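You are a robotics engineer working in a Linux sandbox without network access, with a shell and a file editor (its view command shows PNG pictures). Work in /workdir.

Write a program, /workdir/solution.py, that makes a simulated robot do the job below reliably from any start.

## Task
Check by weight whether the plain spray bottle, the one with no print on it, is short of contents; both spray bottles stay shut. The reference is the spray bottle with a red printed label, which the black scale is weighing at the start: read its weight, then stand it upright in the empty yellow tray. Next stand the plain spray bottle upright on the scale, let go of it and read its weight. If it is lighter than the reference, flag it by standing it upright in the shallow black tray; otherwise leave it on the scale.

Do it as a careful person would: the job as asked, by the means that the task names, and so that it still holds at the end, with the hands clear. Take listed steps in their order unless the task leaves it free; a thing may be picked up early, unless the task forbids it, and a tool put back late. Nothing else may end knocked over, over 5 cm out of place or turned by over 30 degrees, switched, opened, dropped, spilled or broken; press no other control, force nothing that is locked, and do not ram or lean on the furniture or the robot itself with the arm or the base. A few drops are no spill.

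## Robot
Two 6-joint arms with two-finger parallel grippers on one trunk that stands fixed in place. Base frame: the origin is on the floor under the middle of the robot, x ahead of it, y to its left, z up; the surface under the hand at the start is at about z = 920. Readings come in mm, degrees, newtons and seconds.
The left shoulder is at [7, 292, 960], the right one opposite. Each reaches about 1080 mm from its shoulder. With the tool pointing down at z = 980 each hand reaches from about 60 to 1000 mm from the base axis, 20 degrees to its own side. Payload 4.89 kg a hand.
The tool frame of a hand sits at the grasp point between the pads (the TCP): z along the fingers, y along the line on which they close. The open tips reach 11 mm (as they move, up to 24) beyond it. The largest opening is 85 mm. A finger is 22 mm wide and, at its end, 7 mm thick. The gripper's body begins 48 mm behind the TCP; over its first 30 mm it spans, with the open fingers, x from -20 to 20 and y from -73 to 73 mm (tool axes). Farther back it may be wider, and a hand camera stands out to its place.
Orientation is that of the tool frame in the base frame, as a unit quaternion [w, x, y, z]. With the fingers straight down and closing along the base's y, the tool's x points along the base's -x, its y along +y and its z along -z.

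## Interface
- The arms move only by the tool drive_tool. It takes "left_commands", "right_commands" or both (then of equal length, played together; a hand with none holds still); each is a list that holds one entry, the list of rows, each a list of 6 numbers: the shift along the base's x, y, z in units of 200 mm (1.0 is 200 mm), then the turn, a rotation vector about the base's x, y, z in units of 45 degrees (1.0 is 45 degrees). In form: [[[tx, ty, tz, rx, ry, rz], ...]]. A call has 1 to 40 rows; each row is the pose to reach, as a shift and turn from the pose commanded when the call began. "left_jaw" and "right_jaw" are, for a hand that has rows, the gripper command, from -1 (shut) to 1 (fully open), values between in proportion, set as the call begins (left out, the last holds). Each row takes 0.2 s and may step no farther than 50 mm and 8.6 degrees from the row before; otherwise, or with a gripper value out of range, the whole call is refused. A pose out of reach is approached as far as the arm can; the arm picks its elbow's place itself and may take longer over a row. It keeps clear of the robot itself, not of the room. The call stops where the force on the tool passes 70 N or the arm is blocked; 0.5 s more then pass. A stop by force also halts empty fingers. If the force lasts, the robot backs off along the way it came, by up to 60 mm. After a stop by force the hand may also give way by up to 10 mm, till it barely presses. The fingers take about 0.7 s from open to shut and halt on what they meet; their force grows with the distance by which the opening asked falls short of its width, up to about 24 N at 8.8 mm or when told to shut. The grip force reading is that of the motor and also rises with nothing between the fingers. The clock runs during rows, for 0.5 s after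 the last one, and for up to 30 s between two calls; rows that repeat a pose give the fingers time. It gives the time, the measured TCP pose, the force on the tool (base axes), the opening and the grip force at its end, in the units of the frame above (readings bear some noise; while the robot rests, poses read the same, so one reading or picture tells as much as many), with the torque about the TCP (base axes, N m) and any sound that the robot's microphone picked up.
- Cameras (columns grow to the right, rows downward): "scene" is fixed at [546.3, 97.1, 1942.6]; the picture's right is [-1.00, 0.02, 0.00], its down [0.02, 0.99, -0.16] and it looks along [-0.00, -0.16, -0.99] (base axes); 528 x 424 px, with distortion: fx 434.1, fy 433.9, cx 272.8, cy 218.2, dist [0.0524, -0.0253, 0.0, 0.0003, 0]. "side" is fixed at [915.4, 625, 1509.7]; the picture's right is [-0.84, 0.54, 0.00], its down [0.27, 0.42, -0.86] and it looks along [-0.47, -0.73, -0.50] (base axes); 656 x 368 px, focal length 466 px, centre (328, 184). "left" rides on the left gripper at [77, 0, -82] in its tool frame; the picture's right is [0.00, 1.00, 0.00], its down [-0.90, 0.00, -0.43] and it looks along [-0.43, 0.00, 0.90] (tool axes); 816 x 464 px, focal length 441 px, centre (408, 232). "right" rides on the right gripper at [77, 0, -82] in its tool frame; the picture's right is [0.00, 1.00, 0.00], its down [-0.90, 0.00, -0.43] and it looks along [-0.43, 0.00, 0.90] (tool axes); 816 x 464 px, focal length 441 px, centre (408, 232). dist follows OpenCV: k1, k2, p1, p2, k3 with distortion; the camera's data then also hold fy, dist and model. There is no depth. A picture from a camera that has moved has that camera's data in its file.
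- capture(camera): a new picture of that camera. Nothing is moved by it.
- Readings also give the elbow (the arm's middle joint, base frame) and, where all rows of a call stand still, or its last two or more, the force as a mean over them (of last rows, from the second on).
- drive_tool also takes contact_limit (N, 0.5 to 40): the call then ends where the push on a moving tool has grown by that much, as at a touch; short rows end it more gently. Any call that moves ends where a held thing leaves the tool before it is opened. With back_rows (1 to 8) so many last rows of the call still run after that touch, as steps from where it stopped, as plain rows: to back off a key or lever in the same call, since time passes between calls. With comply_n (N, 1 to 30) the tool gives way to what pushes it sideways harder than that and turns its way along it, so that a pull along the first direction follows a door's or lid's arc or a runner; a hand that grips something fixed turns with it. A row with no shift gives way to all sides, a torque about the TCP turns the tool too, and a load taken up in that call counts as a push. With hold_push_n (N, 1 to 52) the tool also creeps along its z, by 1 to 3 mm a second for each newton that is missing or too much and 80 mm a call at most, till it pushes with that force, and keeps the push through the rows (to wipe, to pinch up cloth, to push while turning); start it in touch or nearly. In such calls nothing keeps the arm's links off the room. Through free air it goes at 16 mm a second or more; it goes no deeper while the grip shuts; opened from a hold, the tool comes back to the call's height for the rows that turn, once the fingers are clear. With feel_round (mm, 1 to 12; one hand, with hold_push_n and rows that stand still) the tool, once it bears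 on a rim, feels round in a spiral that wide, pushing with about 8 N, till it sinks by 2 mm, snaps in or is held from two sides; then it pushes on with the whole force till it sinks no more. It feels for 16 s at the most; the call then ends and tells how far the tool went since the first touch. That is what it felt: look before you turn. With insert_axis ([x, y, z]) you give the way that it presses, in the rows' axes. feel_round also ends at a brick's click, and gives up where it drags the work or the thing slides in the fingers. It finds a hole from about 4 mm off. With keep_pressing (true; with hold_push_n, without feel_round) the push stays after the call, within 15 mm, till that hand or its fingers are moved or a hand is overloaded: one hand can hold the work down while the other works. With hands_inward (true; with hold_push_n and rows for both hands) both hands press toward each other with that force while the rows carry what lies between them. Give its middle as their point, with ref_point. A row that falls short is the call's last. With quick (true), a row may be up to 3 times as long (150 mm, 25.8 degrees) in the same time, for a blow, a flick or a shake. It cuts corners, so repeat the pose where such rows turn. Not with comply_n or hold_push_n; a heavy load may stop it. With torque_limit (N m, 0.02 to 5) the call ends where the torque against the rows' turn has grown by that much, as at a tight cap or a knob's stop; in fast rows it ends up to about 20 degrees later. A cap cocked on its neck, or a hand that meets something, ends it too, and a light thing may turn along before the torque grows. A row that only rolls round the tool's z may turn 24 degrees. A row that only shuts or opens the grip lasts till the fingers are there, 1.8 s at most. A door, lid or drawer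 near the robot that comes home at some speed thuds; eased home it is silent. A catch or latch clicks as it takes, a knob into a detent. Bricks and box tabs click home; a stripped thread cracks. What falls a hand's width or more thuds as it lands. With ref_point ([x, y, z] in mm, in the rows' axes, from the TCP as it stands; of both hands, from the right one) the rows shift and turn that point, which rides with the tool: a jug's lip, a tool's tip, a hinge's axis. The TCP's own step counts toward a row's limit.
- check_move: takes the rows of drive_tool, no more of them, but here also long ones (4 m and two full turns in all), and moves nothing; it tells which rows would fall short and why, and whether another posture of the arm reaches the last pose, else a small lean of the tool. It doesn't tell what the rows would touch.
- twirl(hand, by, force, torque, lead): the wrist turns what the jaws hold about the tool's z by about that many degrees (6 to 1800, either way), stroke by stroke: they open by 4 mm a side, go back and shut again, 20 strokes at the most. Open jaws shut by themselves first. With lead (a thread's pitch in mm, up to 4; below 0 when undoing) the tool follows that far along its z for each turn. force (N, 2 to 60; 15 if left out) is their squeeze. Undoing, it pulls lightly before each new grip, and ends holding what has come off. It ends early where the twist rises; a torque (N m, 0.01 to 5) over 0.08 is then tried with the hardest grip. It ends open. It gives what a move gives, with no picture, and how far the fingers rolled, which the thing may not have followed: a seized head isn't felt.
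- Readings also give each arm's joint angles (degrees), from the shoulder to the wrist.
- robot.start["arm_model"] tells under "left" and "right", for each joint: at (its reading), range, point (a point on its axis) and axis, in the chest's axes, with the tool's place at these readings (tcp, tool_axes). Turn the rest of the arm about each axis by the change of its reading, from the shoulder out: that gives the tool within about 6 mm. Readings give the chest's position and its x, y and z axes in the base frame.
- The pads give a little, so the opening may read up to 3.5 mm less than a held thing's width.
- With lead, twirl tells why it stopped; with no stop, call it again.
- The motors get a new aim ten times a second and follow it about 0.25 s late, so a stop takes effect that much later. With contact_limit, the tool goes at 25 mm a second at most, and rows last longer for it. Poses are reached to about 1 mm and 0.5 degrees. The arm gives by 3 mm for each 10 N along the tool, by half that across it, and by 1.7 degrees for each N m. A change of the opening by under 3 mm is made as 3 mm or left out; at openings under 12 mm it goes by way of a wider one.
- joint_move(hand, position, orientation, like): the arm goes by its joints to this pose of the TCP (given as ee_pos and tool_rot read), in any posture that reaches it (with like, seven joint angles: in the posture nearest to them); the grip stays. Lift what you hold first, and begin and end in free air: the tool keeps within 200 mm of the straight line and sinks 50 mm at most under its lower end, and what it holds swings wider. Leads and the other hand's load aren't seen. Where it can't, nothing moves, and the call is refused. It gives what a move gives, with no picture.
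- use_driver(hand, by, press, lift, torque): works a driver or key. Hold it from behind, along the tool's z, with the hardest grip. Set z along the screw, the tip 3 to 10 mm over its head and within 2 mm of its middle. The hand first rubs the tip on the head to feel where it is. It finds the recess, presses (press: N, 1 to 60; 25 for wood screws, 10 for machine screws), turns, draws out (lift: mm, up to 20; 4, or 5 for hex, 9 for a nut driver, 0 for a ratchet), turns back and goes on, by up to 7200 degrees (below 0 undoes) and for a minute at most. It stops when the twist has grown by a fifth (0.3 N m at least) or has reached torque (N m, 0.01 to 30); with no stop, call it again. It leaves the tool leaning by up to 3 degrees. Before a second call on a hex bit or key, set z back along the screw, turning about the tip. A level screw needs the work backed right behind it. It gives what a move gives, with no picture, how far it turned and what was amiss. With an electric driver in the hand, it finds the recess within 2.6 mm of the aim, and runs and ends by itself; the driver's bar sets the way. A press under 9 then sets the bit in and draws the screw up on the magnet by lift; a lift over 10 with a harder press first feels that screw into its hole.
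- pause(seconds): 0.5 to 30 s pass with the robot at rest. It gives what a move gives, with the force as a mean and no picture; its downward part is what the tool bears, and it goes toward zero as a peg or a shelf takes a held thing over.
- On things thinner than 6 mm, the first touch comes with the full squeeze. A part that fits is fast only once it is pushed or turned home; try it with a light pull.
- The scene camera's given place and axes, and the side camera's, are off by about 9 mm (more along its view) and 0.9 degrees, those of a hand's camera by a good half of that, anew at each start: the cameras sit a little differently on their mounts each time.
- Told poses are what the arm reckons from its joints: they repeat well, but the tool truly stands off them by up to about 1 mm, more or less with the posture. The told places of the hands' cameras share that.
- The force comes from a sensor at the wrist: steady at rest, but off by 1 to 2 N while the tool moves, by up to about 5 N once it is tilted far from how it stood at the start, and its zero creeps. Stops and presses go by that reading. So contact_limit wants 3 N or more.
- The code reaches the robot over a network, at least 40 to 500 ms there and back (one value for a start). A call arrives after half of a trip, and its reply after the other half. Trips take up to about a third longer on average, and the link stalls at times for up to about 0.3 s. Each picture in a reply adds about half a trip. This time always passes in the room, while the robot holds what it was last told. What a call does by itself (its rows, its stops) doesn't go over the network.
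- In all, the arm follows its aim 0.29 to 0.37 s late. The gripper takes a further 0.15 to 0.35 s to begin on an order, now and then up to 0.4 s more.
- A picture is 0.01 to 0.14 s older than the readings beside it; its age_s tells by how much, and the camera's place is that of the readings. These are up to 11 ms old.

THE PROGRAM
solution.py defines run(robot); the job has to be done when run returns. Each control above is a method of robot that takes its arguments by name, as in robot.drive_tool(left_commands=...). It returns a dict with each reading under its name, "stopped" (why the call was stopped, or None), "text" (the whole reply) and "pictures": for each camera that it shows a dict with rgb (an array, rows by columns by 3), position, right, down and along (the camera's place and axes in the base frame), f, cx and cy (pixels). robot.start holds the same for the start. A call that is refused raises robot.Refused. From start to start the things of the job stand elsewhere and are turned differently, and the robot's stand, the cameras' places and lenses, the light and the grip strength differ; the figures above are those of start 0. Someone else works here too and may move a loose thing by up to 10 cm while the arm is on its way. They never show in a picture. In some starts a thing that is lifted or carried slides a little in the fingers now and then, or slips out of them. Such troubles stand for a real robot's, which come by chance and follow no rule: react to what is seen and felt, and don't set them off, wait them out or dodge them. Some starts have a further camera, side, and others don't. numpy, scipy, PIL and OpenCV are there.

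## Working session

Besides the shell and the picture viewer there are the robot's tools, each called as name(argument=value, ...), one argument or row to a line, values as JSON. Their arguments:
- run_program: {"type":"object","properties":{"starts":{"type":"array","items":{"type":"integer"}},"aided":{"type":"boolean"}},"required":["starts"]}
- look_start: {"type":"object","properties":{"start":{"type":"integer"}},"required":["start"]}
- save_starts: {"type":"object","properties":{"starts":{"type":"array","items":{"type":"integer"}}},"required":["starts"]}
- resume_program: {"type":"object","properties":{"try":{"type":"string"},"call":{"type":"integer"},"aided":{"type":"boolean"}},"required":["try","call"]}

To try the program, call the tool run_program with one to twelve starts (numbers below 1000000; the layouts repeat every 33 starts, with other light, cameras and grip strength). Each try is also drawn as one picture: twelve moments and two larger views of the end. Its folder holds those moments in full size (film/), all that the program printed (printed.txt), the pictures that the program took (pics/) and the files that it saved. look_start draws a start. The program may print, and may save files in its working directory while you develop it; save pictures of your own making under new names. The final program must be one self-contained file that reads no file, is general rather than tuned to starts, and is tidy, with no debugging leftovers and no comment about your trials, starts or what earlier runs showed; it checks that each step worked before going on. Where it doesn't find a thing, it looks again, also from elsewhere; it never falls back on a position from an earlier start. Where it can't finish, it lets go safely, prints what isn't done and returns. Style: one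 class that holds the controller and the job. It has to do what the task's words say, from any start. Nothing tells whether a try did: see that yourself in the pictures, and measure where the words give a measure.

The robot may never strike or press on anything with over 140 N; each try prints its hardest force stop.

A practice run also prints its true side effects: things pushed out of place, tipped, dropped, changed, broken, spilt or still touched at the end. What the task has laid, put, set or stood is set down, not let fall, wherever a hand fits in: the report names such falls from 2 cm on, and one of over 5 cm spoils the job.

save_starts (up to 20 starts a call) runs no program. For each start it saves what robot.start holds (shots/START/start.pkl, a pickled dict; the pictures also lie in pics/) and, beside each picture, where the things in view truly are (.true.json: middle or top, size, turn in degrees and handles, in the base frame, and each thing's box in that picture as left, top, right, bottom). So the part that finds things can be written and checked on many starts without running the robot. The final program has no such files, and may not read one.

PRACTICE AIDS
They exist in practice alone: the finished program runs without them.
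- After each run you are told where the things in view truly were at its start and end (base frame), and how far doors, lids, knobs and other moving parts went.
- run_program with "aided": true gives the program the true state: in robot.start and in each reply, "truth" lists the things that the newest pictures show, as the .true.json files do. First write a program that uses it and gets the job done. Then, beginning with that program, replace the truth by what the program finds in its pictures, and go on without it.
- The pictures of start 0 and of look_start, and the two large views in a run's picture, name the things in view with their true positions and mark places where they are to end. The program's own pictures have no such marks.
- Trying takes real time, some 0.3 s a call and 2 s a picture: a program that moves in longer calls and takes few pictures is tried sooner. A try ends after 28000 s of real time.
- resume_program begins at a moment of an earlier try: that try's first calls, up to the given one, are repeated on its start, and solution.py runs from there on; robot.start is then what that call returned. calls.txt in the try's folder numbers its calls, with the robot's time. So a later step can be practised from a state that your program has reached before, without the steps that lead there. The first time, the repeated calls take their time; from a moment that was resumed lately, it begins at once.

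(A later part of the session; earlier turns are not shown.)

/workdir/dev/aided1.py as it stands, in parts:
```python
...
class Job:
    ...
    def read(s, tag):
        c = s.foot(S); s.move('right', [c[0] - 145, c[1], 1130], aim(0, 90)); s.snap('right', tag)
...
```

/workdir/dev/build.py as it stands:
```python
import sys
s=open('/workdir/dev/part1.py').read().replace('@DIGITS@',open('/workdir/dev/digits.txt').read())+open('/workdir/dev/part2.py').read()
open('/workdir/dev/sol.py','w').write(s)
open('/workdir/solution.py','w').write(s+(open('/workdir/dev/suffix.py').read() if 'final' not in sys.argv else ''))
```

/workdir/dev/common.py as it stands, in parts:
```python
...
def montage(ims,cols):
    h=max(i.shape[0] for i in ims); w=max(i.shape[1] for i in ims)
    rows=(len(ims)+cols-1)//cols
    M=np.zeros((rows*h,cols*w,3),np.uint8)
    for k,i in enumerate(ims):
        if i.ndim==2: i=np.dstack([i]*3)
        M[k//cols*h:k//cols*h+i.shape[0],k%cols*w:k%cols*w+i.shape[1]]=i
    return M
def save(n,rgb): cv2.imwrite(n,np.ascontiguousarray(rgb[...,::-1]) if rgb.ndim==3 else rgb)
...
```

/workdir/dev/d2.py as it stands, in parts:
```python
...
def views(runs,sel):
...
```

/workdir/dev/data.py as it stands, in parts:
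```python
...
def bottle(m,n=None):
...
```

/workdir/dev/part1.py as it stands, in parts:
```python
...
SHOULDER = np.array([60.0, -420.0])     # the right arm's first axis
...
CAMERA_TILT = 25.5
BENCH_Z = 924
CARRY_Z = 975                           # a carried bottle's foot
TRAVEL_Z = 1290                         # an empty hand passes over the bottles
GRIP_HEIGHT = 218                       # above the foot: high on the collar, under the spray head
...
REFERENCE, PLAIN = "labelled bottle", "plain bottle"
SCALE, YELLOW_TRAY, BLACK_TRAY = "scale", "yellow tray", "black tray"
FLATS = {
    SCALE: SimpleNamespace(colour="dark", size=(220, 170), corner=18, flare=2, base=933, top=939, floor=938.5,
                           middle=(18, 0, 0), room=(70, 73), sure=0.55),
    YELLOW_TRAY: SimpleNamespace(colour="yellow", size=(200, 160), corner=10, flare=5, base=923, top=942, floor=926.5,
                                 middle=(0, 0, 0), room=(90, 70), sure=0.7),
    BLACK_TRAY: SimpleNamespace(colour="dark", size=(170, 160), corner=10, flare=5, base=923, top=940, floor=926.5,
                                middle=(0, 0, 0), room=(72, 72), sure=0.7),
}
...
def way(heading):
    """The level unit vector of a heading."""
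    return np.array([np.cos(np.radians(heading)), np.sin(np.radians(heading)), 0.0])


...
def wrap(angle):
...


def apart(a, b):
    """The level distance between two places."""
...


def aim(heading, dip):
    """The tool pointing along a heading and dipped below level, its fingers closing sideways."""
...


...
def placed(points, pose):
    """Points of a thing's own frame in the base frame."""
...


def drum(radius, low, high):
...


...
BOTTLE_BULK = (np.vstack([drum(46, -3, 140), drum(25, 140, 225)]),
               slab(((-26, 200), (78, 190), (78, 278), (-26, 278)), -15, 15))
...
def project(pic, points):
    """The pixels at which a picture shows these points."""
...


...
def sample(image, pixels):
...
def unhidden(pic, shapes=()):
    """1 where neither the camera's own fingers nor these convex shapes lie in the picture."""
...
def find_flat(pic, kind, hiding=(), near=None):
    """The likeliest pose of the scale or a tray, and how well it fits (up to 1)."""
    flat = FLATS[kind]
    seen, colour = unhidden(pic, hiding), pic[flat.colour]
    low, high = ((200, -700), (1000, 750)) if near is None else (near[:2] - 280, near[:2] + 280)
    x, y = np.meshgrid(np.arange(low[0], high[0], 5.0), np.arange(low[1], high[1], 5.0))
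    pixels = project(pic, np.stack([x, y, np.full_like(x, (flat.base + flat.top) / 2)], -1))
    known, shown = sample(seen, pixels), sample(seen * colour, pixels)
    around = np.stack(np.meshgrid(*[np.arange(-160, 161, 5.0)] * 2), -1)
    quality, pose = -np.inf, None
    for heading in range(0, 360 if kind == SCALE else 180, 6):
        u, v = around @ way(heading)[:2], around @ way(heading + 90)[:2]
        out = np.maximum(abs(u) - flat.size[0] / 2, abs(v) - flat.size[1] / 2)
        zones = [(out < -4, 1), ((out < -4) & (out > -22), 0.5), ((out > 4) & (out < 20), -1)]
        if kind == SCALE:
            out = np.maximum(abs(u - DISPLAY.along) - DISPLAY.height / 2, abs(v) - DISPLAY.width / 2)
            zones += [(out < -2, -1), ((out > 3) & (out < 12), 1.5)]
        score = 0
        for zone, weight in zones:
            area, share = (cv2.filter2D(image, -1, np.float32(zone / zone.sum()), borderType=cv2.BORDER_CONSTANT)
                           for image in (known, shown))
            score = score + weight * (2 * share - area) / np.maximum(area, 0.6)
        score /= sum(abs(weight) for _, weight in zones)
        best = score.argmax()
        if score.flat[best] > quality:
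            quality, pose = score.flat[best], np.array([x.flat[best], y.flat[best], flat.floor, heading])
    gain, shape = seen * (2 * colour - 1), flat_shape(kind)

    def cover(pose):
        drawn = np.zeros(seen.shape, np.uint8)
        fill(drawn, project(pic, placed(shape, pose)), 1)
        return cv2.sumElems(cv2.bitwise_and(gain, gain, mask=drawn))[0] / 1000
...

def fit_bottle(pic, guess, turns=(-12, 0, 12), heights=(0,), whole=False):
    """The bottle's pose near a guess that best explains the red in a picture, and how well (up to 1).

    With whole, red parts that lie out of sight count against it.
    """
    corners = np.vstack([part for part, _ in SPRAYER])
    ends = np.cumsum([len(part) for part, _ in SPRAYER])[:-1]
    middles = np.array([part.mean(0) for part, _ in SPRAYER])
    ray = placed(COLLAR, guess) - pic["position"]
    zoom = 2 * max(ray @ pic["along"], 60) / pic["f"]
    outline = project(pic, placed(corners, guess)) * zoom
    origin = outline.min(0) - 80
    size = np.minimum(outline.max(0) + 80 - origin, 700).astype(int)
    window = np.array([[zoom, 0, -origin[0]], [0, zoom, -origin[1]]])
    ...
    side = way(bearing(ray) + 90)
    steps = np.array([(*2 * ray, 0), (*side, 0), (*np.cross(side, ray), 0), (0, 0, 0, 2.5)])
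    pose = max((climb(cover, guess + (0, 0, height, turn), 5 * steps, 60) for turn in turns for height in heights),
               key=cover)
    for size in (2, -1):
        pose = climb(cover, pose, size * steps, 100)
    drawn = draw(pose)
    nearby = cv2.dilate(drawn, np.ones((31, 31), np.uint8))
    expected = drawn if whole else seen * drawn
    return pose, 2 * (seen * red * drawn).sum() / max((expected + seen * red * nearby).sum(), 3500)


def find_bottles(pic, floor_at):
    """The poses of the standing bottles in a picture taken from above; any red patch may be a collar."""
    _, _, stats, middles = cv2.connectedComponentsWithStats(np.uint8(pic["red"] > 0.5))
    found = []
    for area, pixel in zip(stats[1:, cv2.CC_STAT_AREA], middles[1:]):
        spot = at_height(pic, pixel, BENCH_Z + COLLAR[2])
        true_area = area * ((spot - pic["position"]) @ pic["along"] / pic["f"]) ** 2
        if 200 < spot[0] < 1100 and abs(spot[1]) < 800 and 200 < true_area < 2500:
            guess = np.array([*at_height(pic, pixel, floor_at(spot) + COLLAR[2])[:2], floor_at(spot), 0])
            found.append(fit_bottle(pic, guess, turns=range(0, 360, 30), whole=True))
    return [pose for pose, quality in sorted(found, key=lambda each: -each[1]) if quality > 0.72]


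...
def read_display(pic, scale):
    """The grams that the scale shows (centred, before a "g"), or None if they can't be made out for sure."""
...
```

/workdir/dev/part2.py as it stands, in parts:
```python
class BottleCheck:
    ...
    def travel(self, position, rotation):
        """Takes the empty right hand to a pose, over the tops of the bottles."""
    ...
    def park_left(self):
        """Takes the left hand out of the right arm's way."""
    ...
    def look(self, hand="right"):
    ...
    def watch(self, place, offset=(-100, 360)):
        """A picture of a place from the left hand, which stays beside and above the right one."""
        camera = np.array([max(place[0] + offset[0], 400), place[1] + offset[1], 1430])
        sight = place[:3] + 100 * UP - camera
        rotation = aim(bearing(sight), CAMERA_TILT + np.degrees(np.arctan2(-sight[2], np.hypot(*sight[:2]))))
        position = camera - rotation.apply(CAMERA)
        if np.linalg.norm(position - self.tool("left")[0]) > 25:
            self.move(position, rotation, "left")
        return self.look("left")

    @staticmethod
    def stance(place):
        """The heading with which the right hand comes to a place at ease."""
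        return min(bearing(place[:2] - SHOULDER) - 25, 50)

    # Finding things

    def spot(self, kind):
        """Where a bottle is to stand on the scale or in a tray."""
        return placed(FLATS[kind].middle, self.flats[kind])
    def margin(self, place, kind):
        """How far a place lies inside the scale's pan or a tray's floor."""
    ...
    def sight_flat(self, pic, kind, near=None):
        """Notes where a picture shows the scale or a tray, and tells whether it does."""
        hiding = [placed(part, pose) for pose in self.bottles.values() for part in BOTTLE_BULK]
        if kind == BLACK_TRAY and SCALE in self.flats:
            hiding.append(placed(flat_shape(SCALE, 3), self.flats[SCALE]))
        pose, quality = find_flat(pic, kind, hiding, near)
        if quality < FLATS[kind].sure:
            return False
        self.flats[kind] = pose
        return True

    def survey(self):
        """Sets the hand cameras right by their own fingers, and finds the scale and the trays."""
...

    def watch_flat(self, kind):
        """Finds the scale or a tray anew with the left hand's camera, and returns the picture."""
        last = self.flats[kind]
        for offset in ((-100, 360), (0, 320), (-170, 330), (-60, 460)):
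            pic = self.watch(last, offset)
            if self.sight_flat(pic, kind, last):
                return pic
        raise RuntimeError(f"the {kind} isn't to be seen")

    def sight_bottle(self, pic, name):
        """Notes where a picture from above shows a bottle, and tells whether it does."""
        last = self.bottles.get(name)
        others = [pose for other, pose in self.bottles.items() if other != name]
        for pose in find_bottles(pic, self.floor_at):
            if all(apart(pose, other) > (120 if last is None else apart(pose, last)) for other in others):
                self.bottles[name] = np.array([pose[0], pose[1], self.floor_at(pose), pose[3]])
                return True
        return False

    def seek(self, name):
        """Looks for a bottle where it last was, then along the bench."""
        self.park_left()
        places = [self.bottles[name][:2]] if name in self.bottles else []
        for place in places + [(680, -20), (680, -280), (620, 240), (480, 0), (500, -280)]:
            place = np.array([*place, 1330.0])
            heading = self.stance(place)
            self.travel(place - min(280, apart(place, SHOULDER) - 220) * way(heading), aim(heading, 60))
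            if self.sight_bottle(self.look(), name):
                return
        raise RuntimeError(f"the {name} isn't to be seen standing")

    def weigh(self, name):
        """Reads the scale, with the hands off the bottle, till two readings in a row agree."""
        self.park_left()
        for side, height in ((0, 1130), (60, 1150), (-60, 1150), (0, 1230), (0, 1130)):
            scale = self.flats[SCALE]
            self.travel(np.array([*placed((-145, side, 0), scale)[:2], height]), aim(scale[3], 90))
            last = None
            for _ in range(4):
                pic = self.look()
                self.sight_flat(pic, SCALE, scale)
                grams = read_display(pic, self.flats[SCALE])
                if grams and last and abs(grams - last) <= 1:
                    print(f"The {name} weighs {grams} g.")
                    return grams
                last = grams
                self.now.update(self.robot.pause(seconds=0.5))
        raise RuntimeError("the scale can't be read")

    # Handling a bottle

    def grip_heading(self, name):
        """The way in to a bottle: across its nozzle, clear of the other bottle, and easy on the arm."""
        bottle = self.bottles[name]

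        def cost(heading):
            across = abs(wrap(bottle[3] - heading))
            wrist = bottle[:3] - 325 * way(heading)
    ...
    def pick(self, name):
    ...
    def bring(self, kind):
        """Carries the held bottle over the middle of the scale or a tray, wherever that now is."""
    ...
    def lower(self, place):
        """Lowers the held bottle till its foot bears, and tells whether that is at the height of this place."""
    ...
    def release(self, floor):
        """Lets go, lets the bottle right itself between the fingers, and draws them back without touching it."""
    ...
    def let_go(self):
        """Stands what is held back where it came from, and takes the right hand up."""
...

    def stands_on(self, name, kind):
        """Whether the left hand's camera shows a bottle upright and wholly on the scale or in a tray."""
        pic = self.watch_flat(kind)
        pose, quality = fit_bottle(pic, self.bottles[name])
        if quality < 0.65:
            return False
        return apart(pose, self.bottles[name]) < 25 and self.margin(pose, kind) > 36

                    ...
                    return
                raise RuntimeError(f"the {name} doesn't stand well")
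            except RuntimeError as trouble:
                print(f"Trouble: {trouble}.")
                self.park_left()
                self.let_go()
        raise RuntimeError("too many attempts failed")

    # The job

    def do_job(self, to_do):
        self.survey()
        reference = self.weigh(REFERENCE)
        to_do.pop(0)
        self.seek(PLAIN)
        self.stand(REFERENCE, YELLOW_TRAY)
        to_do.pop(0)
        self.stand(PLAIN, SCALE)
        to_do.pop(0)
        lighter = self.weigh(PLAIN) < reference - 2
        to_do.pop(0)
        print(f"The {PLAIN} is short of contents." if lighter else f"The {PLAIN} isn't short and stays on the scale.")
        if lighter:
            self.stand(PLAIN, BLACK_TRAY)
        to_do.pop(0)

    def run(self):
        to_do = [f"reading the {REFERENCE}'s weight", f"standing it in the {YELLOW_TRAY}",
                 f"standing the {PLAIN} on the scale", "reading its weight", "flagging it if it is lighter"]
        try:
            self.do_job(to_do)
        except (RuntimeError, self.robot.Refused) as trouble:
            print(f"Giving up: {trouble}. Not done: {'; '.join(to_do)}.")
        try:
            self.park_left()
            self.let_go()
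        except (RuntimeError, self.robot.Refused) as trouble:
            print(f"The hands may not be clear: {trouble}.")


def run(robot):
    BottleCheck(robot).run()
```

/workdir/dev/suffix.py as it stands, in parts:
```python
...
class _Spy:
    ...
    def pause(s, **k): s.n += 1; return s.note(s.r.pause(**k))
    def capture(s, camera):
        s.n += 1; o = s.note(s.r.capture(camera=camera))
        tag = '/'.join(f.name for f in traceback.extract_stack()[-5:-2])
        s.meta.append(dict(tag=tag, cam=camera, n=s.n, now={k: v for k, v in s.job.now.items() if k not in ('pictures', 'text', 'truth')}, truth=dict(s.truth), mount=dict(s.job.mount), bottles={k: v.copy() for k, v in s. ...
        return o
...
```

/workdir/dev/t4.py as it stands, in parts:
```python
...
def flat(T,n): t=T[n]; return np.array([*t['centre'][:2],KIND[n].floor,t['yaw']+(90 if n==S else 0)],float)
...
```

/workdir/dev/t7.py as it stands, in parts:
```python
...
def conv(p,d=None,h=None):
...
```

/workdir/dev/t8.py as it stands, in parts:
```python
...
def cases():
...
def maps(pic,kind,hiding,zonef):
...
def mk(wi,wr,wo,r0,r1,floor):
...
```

View /workdir/dev/m0.png

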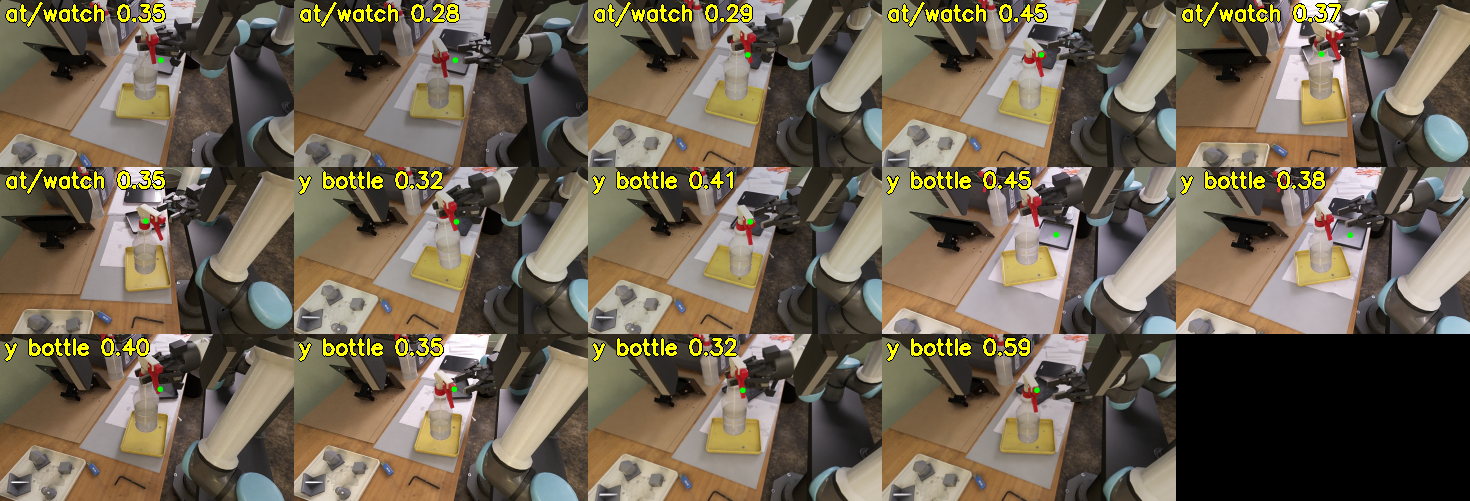

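```bash
cd /workdir/dev; python - <<'E'
from t8 import *
V={'old':mk(1,.5,1,-22,-4,.6),'rim':mk(.5,1,1.5,-12,-1,.6)}
R={}
for r,tag,n,p,B,F,T in cases():
  for kind in (SCALE,YELLOW_TRAY):
    if not T[kind] or (n or 0)>125: continue
    hid=[placed(part,pose) for pose in B.values() for part in BOTTLE_BULK]
    c=T[kind]['centre']; q=project(p,[c[0],c[1],930]); inside=60<q[0]<756 and 40<q[1]<424 and apart(c,p['position'])<480
    for k,z in V.items():
        x,y,s=maps(p,kind,hid,z); d=np.hypot(x-c[0],y-c[1])
        R.setdefault((kind,k),[]).append((tag.split('/')[1 if '/' in tag else 0][:5],s[d<20].max() if inside else np.nan,s[(d>60)&(x>300)].max()))
for k,v in R.items():
    print(k,'false',np.sort([a[2] for a in v])[-4:].round(2))
    for t in sorted({a[0] for a in v}): print('   ',t,np.sort([a[1] for a in v if a[0]==t and a[1]==a[1]]).round(2)[:10])
E
```

```text
('scale', 'old') false [0.65 0.65 0.66 0.66]
    do_jo [0.46 0.72 0.72 0.73 0.73 0.79 0.79 0.81 0.81 0.81]
    end []
    hover [0.81 0.82 0.82 0.84 0.84]
    place [0.79 0.81 0.82 0.83 0.83]
    seek  []
    surve [0.67 0.7  0.73 0.73 0.75]
    watch [0.72 0.73 0.77 0.77 0.82 0.84]
('scale', 'rim') false [0.59 0.59 0.59 0.59]
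    do_jo [0.46 0.76 0.77 0.78 0.78 0.82 0.82 0.82 0.82 0.83]
    end []
    hover [0.79 0.82 0.82 0.82 0.85]
    place [0.79 0.8  0.82 0.83 0.85]
    seek  []
    surve [0.73 0.75 0.77 0.78 0.8 ]
    watch [0.73 0.73 0.77 0.78 0.84 0.85]
('yellow tray', 'old') false [0.58 0.58 0.58 0.71]
    do_jo [0.98 0.99 0.99 0.99 1.   1.   1.  ]
    end [0.77 0.84 0.89]
    hover [0.84 0.94 0.97 0.97 0.97 0.97]
    place [0.84 0.92 0.95 0.97 0.97 0.98]
    seek  []
    surve [0.96 0.98 0.99 1.   1.   1.  ]
    watch [0.91 0.97 0.98 0.98 0.98 1.  ]
('yellow tray', 'rim') false [0.57 0.57 0.57 0.64]
    do_jo [0.97 0.97 0.98 0.98 0.99 0.99 0.99]
    end [0.78 0.82 0.91]
    hover [0.83 0.9  0.93 0.93 0.94 0.95]
    place [0.83 0.92 0.93 0.94 0.94 0.97]
    seek  []
    surve [0.95 0.95 0.97 0.99 0.99 1.  ]
    watch [0.94 0.95 0.95 0.96 0.97 0.99]
```

```bash
cd /workdir/dev; python - <<'E'
s=open('part1.py').read()
def rep(a,b,n=1):
    global s
    assert s.count(a)==n,(a,s.count(a)); s=s.replace(a,b)
rep(", room=(70, 73), sure=0.55)",", room=(70, 73))")
rep(", room=(90, 70), sure=0.7)",", room=(90, 70))")
rep(", room=(72, 72), sure=0.7)",", room=(72, 72))")
rep("BENCH_Z = 924\n","BENCH_Z = 924\nNEAREST_X = 300                         # the robot's own stand lies nearer than this\n")
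rep('''    low, high = ((200, -700), (1000, 750)) if near is None else (near[:2] - 280, near[:2] + 280)
    x, y = np.meshgrid(np.arange(low[0], high[0], 5.0), np.arange(low[1], high[1], 5.0))
    pixels = project(pic, np.stack([x, y, np.full_like(x, (flat.base + flat.top) / 2)], -1))
''','''    low, high = ((150, -700), (1000, 750)) if near is None else (near[:2] - 300, near[:2] + 300)
    x, y = np.meshgrid(np.arange(low[0], high[0], 5.0), np.arange(low[1], high[1], 5.0))
    pixels = project(pic, np.stack([x, y, np.full_like(x, flat.top - 4)], -1))
''')
rep("zones = [(out < -4, 1), ((out < -4) & (out > -22), 0.5), ((out > 4) & (out < 20), -1)]","zones = [(out < -4, 0.5), ((out < -1) & (out > -12), 1), ((out > 4) & (out < 20), -1.5)]")
rep("        score /= sum(abs(weight) for _, weight in zones)\n","        score *= (x > NEAREST_X) / sum(abs(weight) for _, weight in zones)\n")
rep('''def fit_bottle(pic, guess, turns=(-12, 0, 12), heights=(0,), whole=False):
    """The bottle's pose near a guess that best explains the red in a picture, and how well (up to 1).

    With whole, red parts that lie out of sight count against it.
    """
''','''def fit_bottle(pic, guess, turns=(-12, 0, 12), heights=(0,)):
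    """The bottle's pose near a guess that best explains the red in a picture, and how well (up to 1)."""
''')
rep('''    expected = drawn if whole else seen * drawn
    return pose, 2 * (seen * red * drawn).sum() / max((expected + seen * red * nearby).sum(), 3500)
''','''    return pose, 2 * (seen * red * drawn).sum() / max((seen * (drawn + red * nearby)).sum(), 3500)
''')
rep('''    found = []
    for area, pixel''','''    seen, found = unhidden(pic), []
    for area, pixel''')
rep('''        if 200 < spot[0] < 1100 and abs(spot[1]) < 800 and 200 < true_area < 2500:
''','''        in_view = sample(seen, project(pic, spot + drum(65, 0, 40))).mean() > 0.85
        if in_view and NEAREST_X < spot[0] < 1100 and abs(spot[1]) < 800 and 200 < true_area < 2500:
''')
rep("turns=range(0, 360, 30), whole=True)","turns=range(0, 360, 30))")
open('part1.py','w').write(s)

s=open('part2.py').read()
rep("        if quality < FLATS[kind].sure:\n","        if quality < 0.66:\n")
a=s.index("    def watch_flat("); b=s.index("    def sight_bottle(")
s=s[:a]+'''    def watch_flat(self, kind):
        """Finds the scale or a tray anew with the left hand's camera."""
        last = self.flats[kind]
        for offset in ((-100, 360), (0, 320), (-170, 330)):
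            if self.sight_flat(self.watch(last, offset), kind, last):
                return

'''+s[b:]
a=s.index("    def seek("); b=s.index("    # Handling a bottle")
s=s[:a]+'''    def seek(self, name):
        """Looks for a bottle where it last was, then along the bench. Returns the picture that shows it."""
        places = [self.bottles[name][:2]] if name in self.bottles else []
        for turn in (0, 25):
            for place in places + [(680, -20), (680, -280), (620, 240), (480, 0), (500, -280)]:
                pic = self.look_down(place, turn)
                if self.sight_bottle(pic, name):
                    return pic
        raise RuntimeError(f"the {name} isn't to be seen standing")

    def stands_on(self, name, kind):
        """Whether a look from above shows a bottle upright and wholly on the scale or in a tray."""
        last = self.flats[kind]
        if not self.sight_flat(self.seek(name), kind, last):
            any(self.sight_flat(self.look_down(last, turn), kind, last) for turn in (25, -25))
        return self.margin(self.bottles[name], kind) > 36

    def read_scale(self):
        """Reads the display, with the hands off the scale, till two readings in a row agree."""
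        self.park_left()
        for side, height in ((0, 1130), (60, 1150), (-60, 1150), (0, 1230), (0, 1130)):
            scale = self.flats[SCALE]
            self.travel(np.array([*placed((-145, side, 0), scale)[:2], height]), aim(scale[3], 90))
            last = None
            for _ in range(4):
                pic = self.look()
                self.sight_flat(pic, SCALE, scale)
                grams = read_display(pic, self.flats[SCALE])
                if None not in (grams, last) and abs(grams - last) <= 1:
                    return grams
                last = grams
                self.now.update(self.robot.pause(seconds=0.5))
        raise RuntimeError("the scale can't be read")

'''+s[b:]
rep('''    @staticmethod
    def stance''','''    def look_down(self, place, turn=0):
        """A picture of a place from the right hand, high over the bottles."""
        self.park_left()
        place, heading = np.array([place[0], place[1], 1330.0]), self.stance(place) + turn
        self.travel(place - min(280, apart(place, SHOULDER) - 220) * way(heading), aim(heading, 60))
        return self.look()

    @staticmethod
    def stance''')
a=s.index("    def stands_on(self, name, kind):\n        \"\"\"Whether the left"); b=s.index("    def run(self):")
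s=s[:a]+'''    # The job

    def stand(self, name, kind):
        """Sees to it that a bottle stands on the scale or in a tray, beginning anew whenever a step goes wrong."""
        for _ in range(6):
            try:
                self.park_left()
                self.pick(name)
                place = self.bring(kind)
                if not self.lower(place):
                    raise RuntimeError(f"the {name} doesn't get down to the {kind}")
                self.release(place[2])
            except RuntimeError as trouble:
                print(f"Trouble: {trouble}.")
                self.park_left()
                self.let_go()
            if self.stands_on(name, kind):
                return
        raise RuntimeError(f"the {name} doesn't get to stand in its place")

    def weigh(self, name):
        """A bottle's weight. A reading counts only if the bottle is then seen to stand on the scale."""
        for _ in range(3):
            grams = self.read_scale()
            if self.stands_on(name, SCALE):
                print(f"The {name} weighs {grams} g.")
                return grams
            self.stand(name, SCALE)
        raise RuntimeError(f"the {name} doesn't stay on the scale")

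    def do_job(self, to_do):
        self.survey()
        self.seek(PLAIN)
        reference = self.weigh(REFERENCE)
        to_do.pop(0)
        self.stand(REFERENCE, YELLOW_TRAY)
        to_do.pop(0)
        self.stand(PLAIN, SCALE)
        to_do.pop(0)
        lighter = self.weigh(PLAIN) < reference - 2
        to_do.pop(0)
        print(f"The {PLAIN} is short of contents." if lighter else f"The {PLAIN} isn't short and stays on the scale.")
        if lighter:
            self.stand(PLAIN, BLACK_TRAY)
        to_do.pop(0)
        if not self.stands_on(REFERENCE, YELLOW_TRAY):
            self.stand(REFERENCE, YELLOW_TRAY)

'''+s[b:]
rep('''"flagging it if it is lighter"]''','''"flagging it if it is lighter",
                 f"making sure that the {REFERENCE} still stands in its tray"]''')
open('part2.py','w').write(s)
E
python build.py; python - <<'E'
import os; os.chdir('/workdir/dev')
from d2 import *
import data,t7,sol
bad=0
for r,m,p in data.views('010*',lambda m:m['tag'].split()[0] in('seek','far','end') and m['cam']!='scene'):
    B=sol.find_bottles(t7.conv(p),lambda q:930)
    print(m['tag'][:3],[min((int(sol.apart(b,data.bottle(m,n))),int(sol.wrap(b[3]-data.bottle(m,n)[3]))) for n in (L,P)) for b in B],end=' ')
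for r,m,p in views('011*',lambda m:'seek' in m['tag'] and m['n']<130):
    print(m['tag'][-9:],[b.round().tolist() for b in sol.find_bottles(p,lambda q:926)])
E
```

```text
far [] see [(3, -2)] far [] far [] end [(2, 2)] far [(2, 3), (9, 0)] see [(3, -3)] far [] far [(4, 0)] end [(1, 0)] far [(4, 1)] see [(4, -2)] far [] far [(4, -1)] end [(1, 0), (260, -77)] far [(8, -6)] see [(4, -3)] far [] far [(9, -7)] end [(1, 0)] far [(1, 1)] see [(1, -3)] far [] far [(1, 7)] end [(3, 2)] _job/seek [[606.0, -226.0, 936.0, 90.0], [830.0, -35.0, 920.0, 75.0]]
_job/seek [[790.0, 68.0, 922.0, 82.0], [567.0, -125.0, 934.0, 87.0]]
_job/seek [[688.0, -86.0, 923.0, 76.0]]
tand/seek [[431.0, -43.0, 927.0, 120.0]]
```

```bash
cd /workdir/dev; python - <<'E'
from d2 import *
import data,t7,sol
ims=[]
def add(p,b):
    im=p['rgb'].copy(); s=sol.unhidden(p); im[s==0]//=2
    for q in sol.project(p,b[:3]+(0,0,213)+sol.drum(65,0,40)): cv2.circle(im,tuple(q.astype(int)),4,(0,255,0),-1)
    ims.append(cv2.resize(im,None,fx=.45,fy=.45,interpolation=cv2.INTER_AREA)[::-1,::-1])
for r,m,p in views('011*',lambda m:m['tag'].endswith('approach/look') or m['tag'].endswith('pick/approach') and m['n']<100):
    b=min(m['bottles'].values(),key=lambda b:sol.apart(b,p['tcp'])); add(p,b)
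for r,m,p in data.views('010_start27',lambda m:m['tag']=='end' and m['cam']!='scene'):
    p=t7.conv(p); add(p,data.bottle(m,L)); print(m['cam'],sol.find_bottles(p,lambda q:930))
save('m0.png',montage(ims,4))
E
```

```text
right [array([402.71611096,  25.93586238, 927.82125334, 115.0580409 ]), array([559.60332416, 483.1774193 , 928.0907367 ,  54.8244823 ])]
```

View /workdir/dev/m0.png

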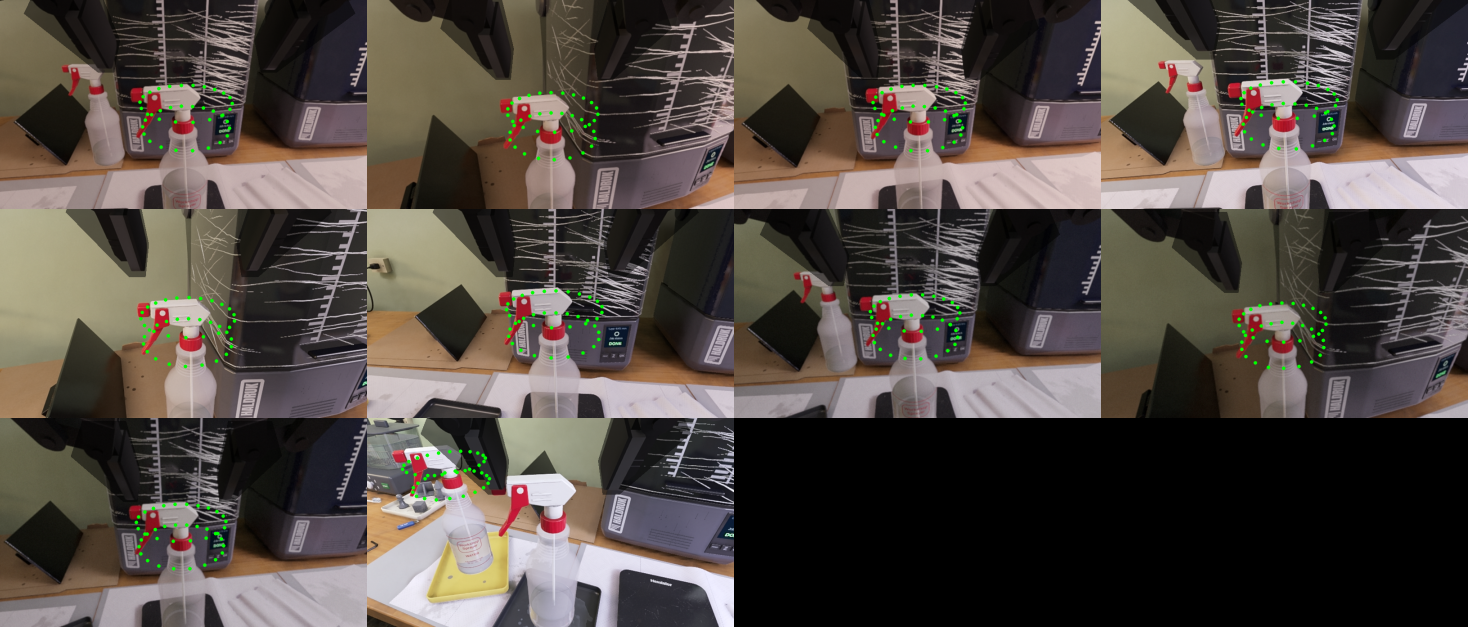

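```bash
cd /workdir/dev; python - <<'E'
from d2 import *
import data,t7,sol
fb=sol.fit_bottle; R=[]
def f(p,g,**k):
    o=fb(p,g,**k); R.append((min(sol.apart(o[0],b) for b in TB),o[1])); return o
sol.fit_bottle=f
for r,m,p in data.views('010*',lambda m:m['tag'].split()[0] in('seek','far','end','survey') and m['cam']!='scene'):
    TB=[data.bottle(m,n) for n in (L,P) if n in m['truth']]; sol.find_bottles(t7.conv(p),lambda q:930)
for r,m,p in views('011*',lambda m:('seek' in m['tag'] or m['tag'].endswith('pick/approach')) and m['n']<130):
    TB=[data.bottle(m,n) for n in (L,P) if n in m['truth']]; sol.find_bottles(p,lambda q:930)
R=np.array(R); print('true',np.sort(R[R[:,0]<20,1]).round(2)); print('false',np.sort(R[R[:,0]>=20,1])[-14:].round(2))
E
```

```text
true [0.89 0.9  0.9  0.9  0.9  0.9  0.9  0.9  0.9  0.91 0.91 0.91 0.91 0.91
 0.91 0.91 0.91 0.91 0.92 0.92 0.92 0.92 0.92 0.92 0.92 0.92 0.92 0.92
 0.92 0.92 0.92 0.92 0.92 0.93 0.93 0.93 0.93 0.93 0.93 0.94]
false [0.69 0.7  0.7  0.7  0.7  0.73 0.73 0.73 0.73 0.74 0.75 0.75 0.75 0.76]
```

```bash
cd /workdir/dev; sed -i 's/if quality > 0.72\]/if quality > 0.81]/' part1.py; python - <<'E'
s=open('suffix.py').read()
s=s.replace("traceback.extract_stack()[-5:-2]","traceback.extract_stack()[-6:-2]")
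open('suffix.py','w').write(s)
E
python build.py; python -c "import sol"
```

```text
(no output)
```

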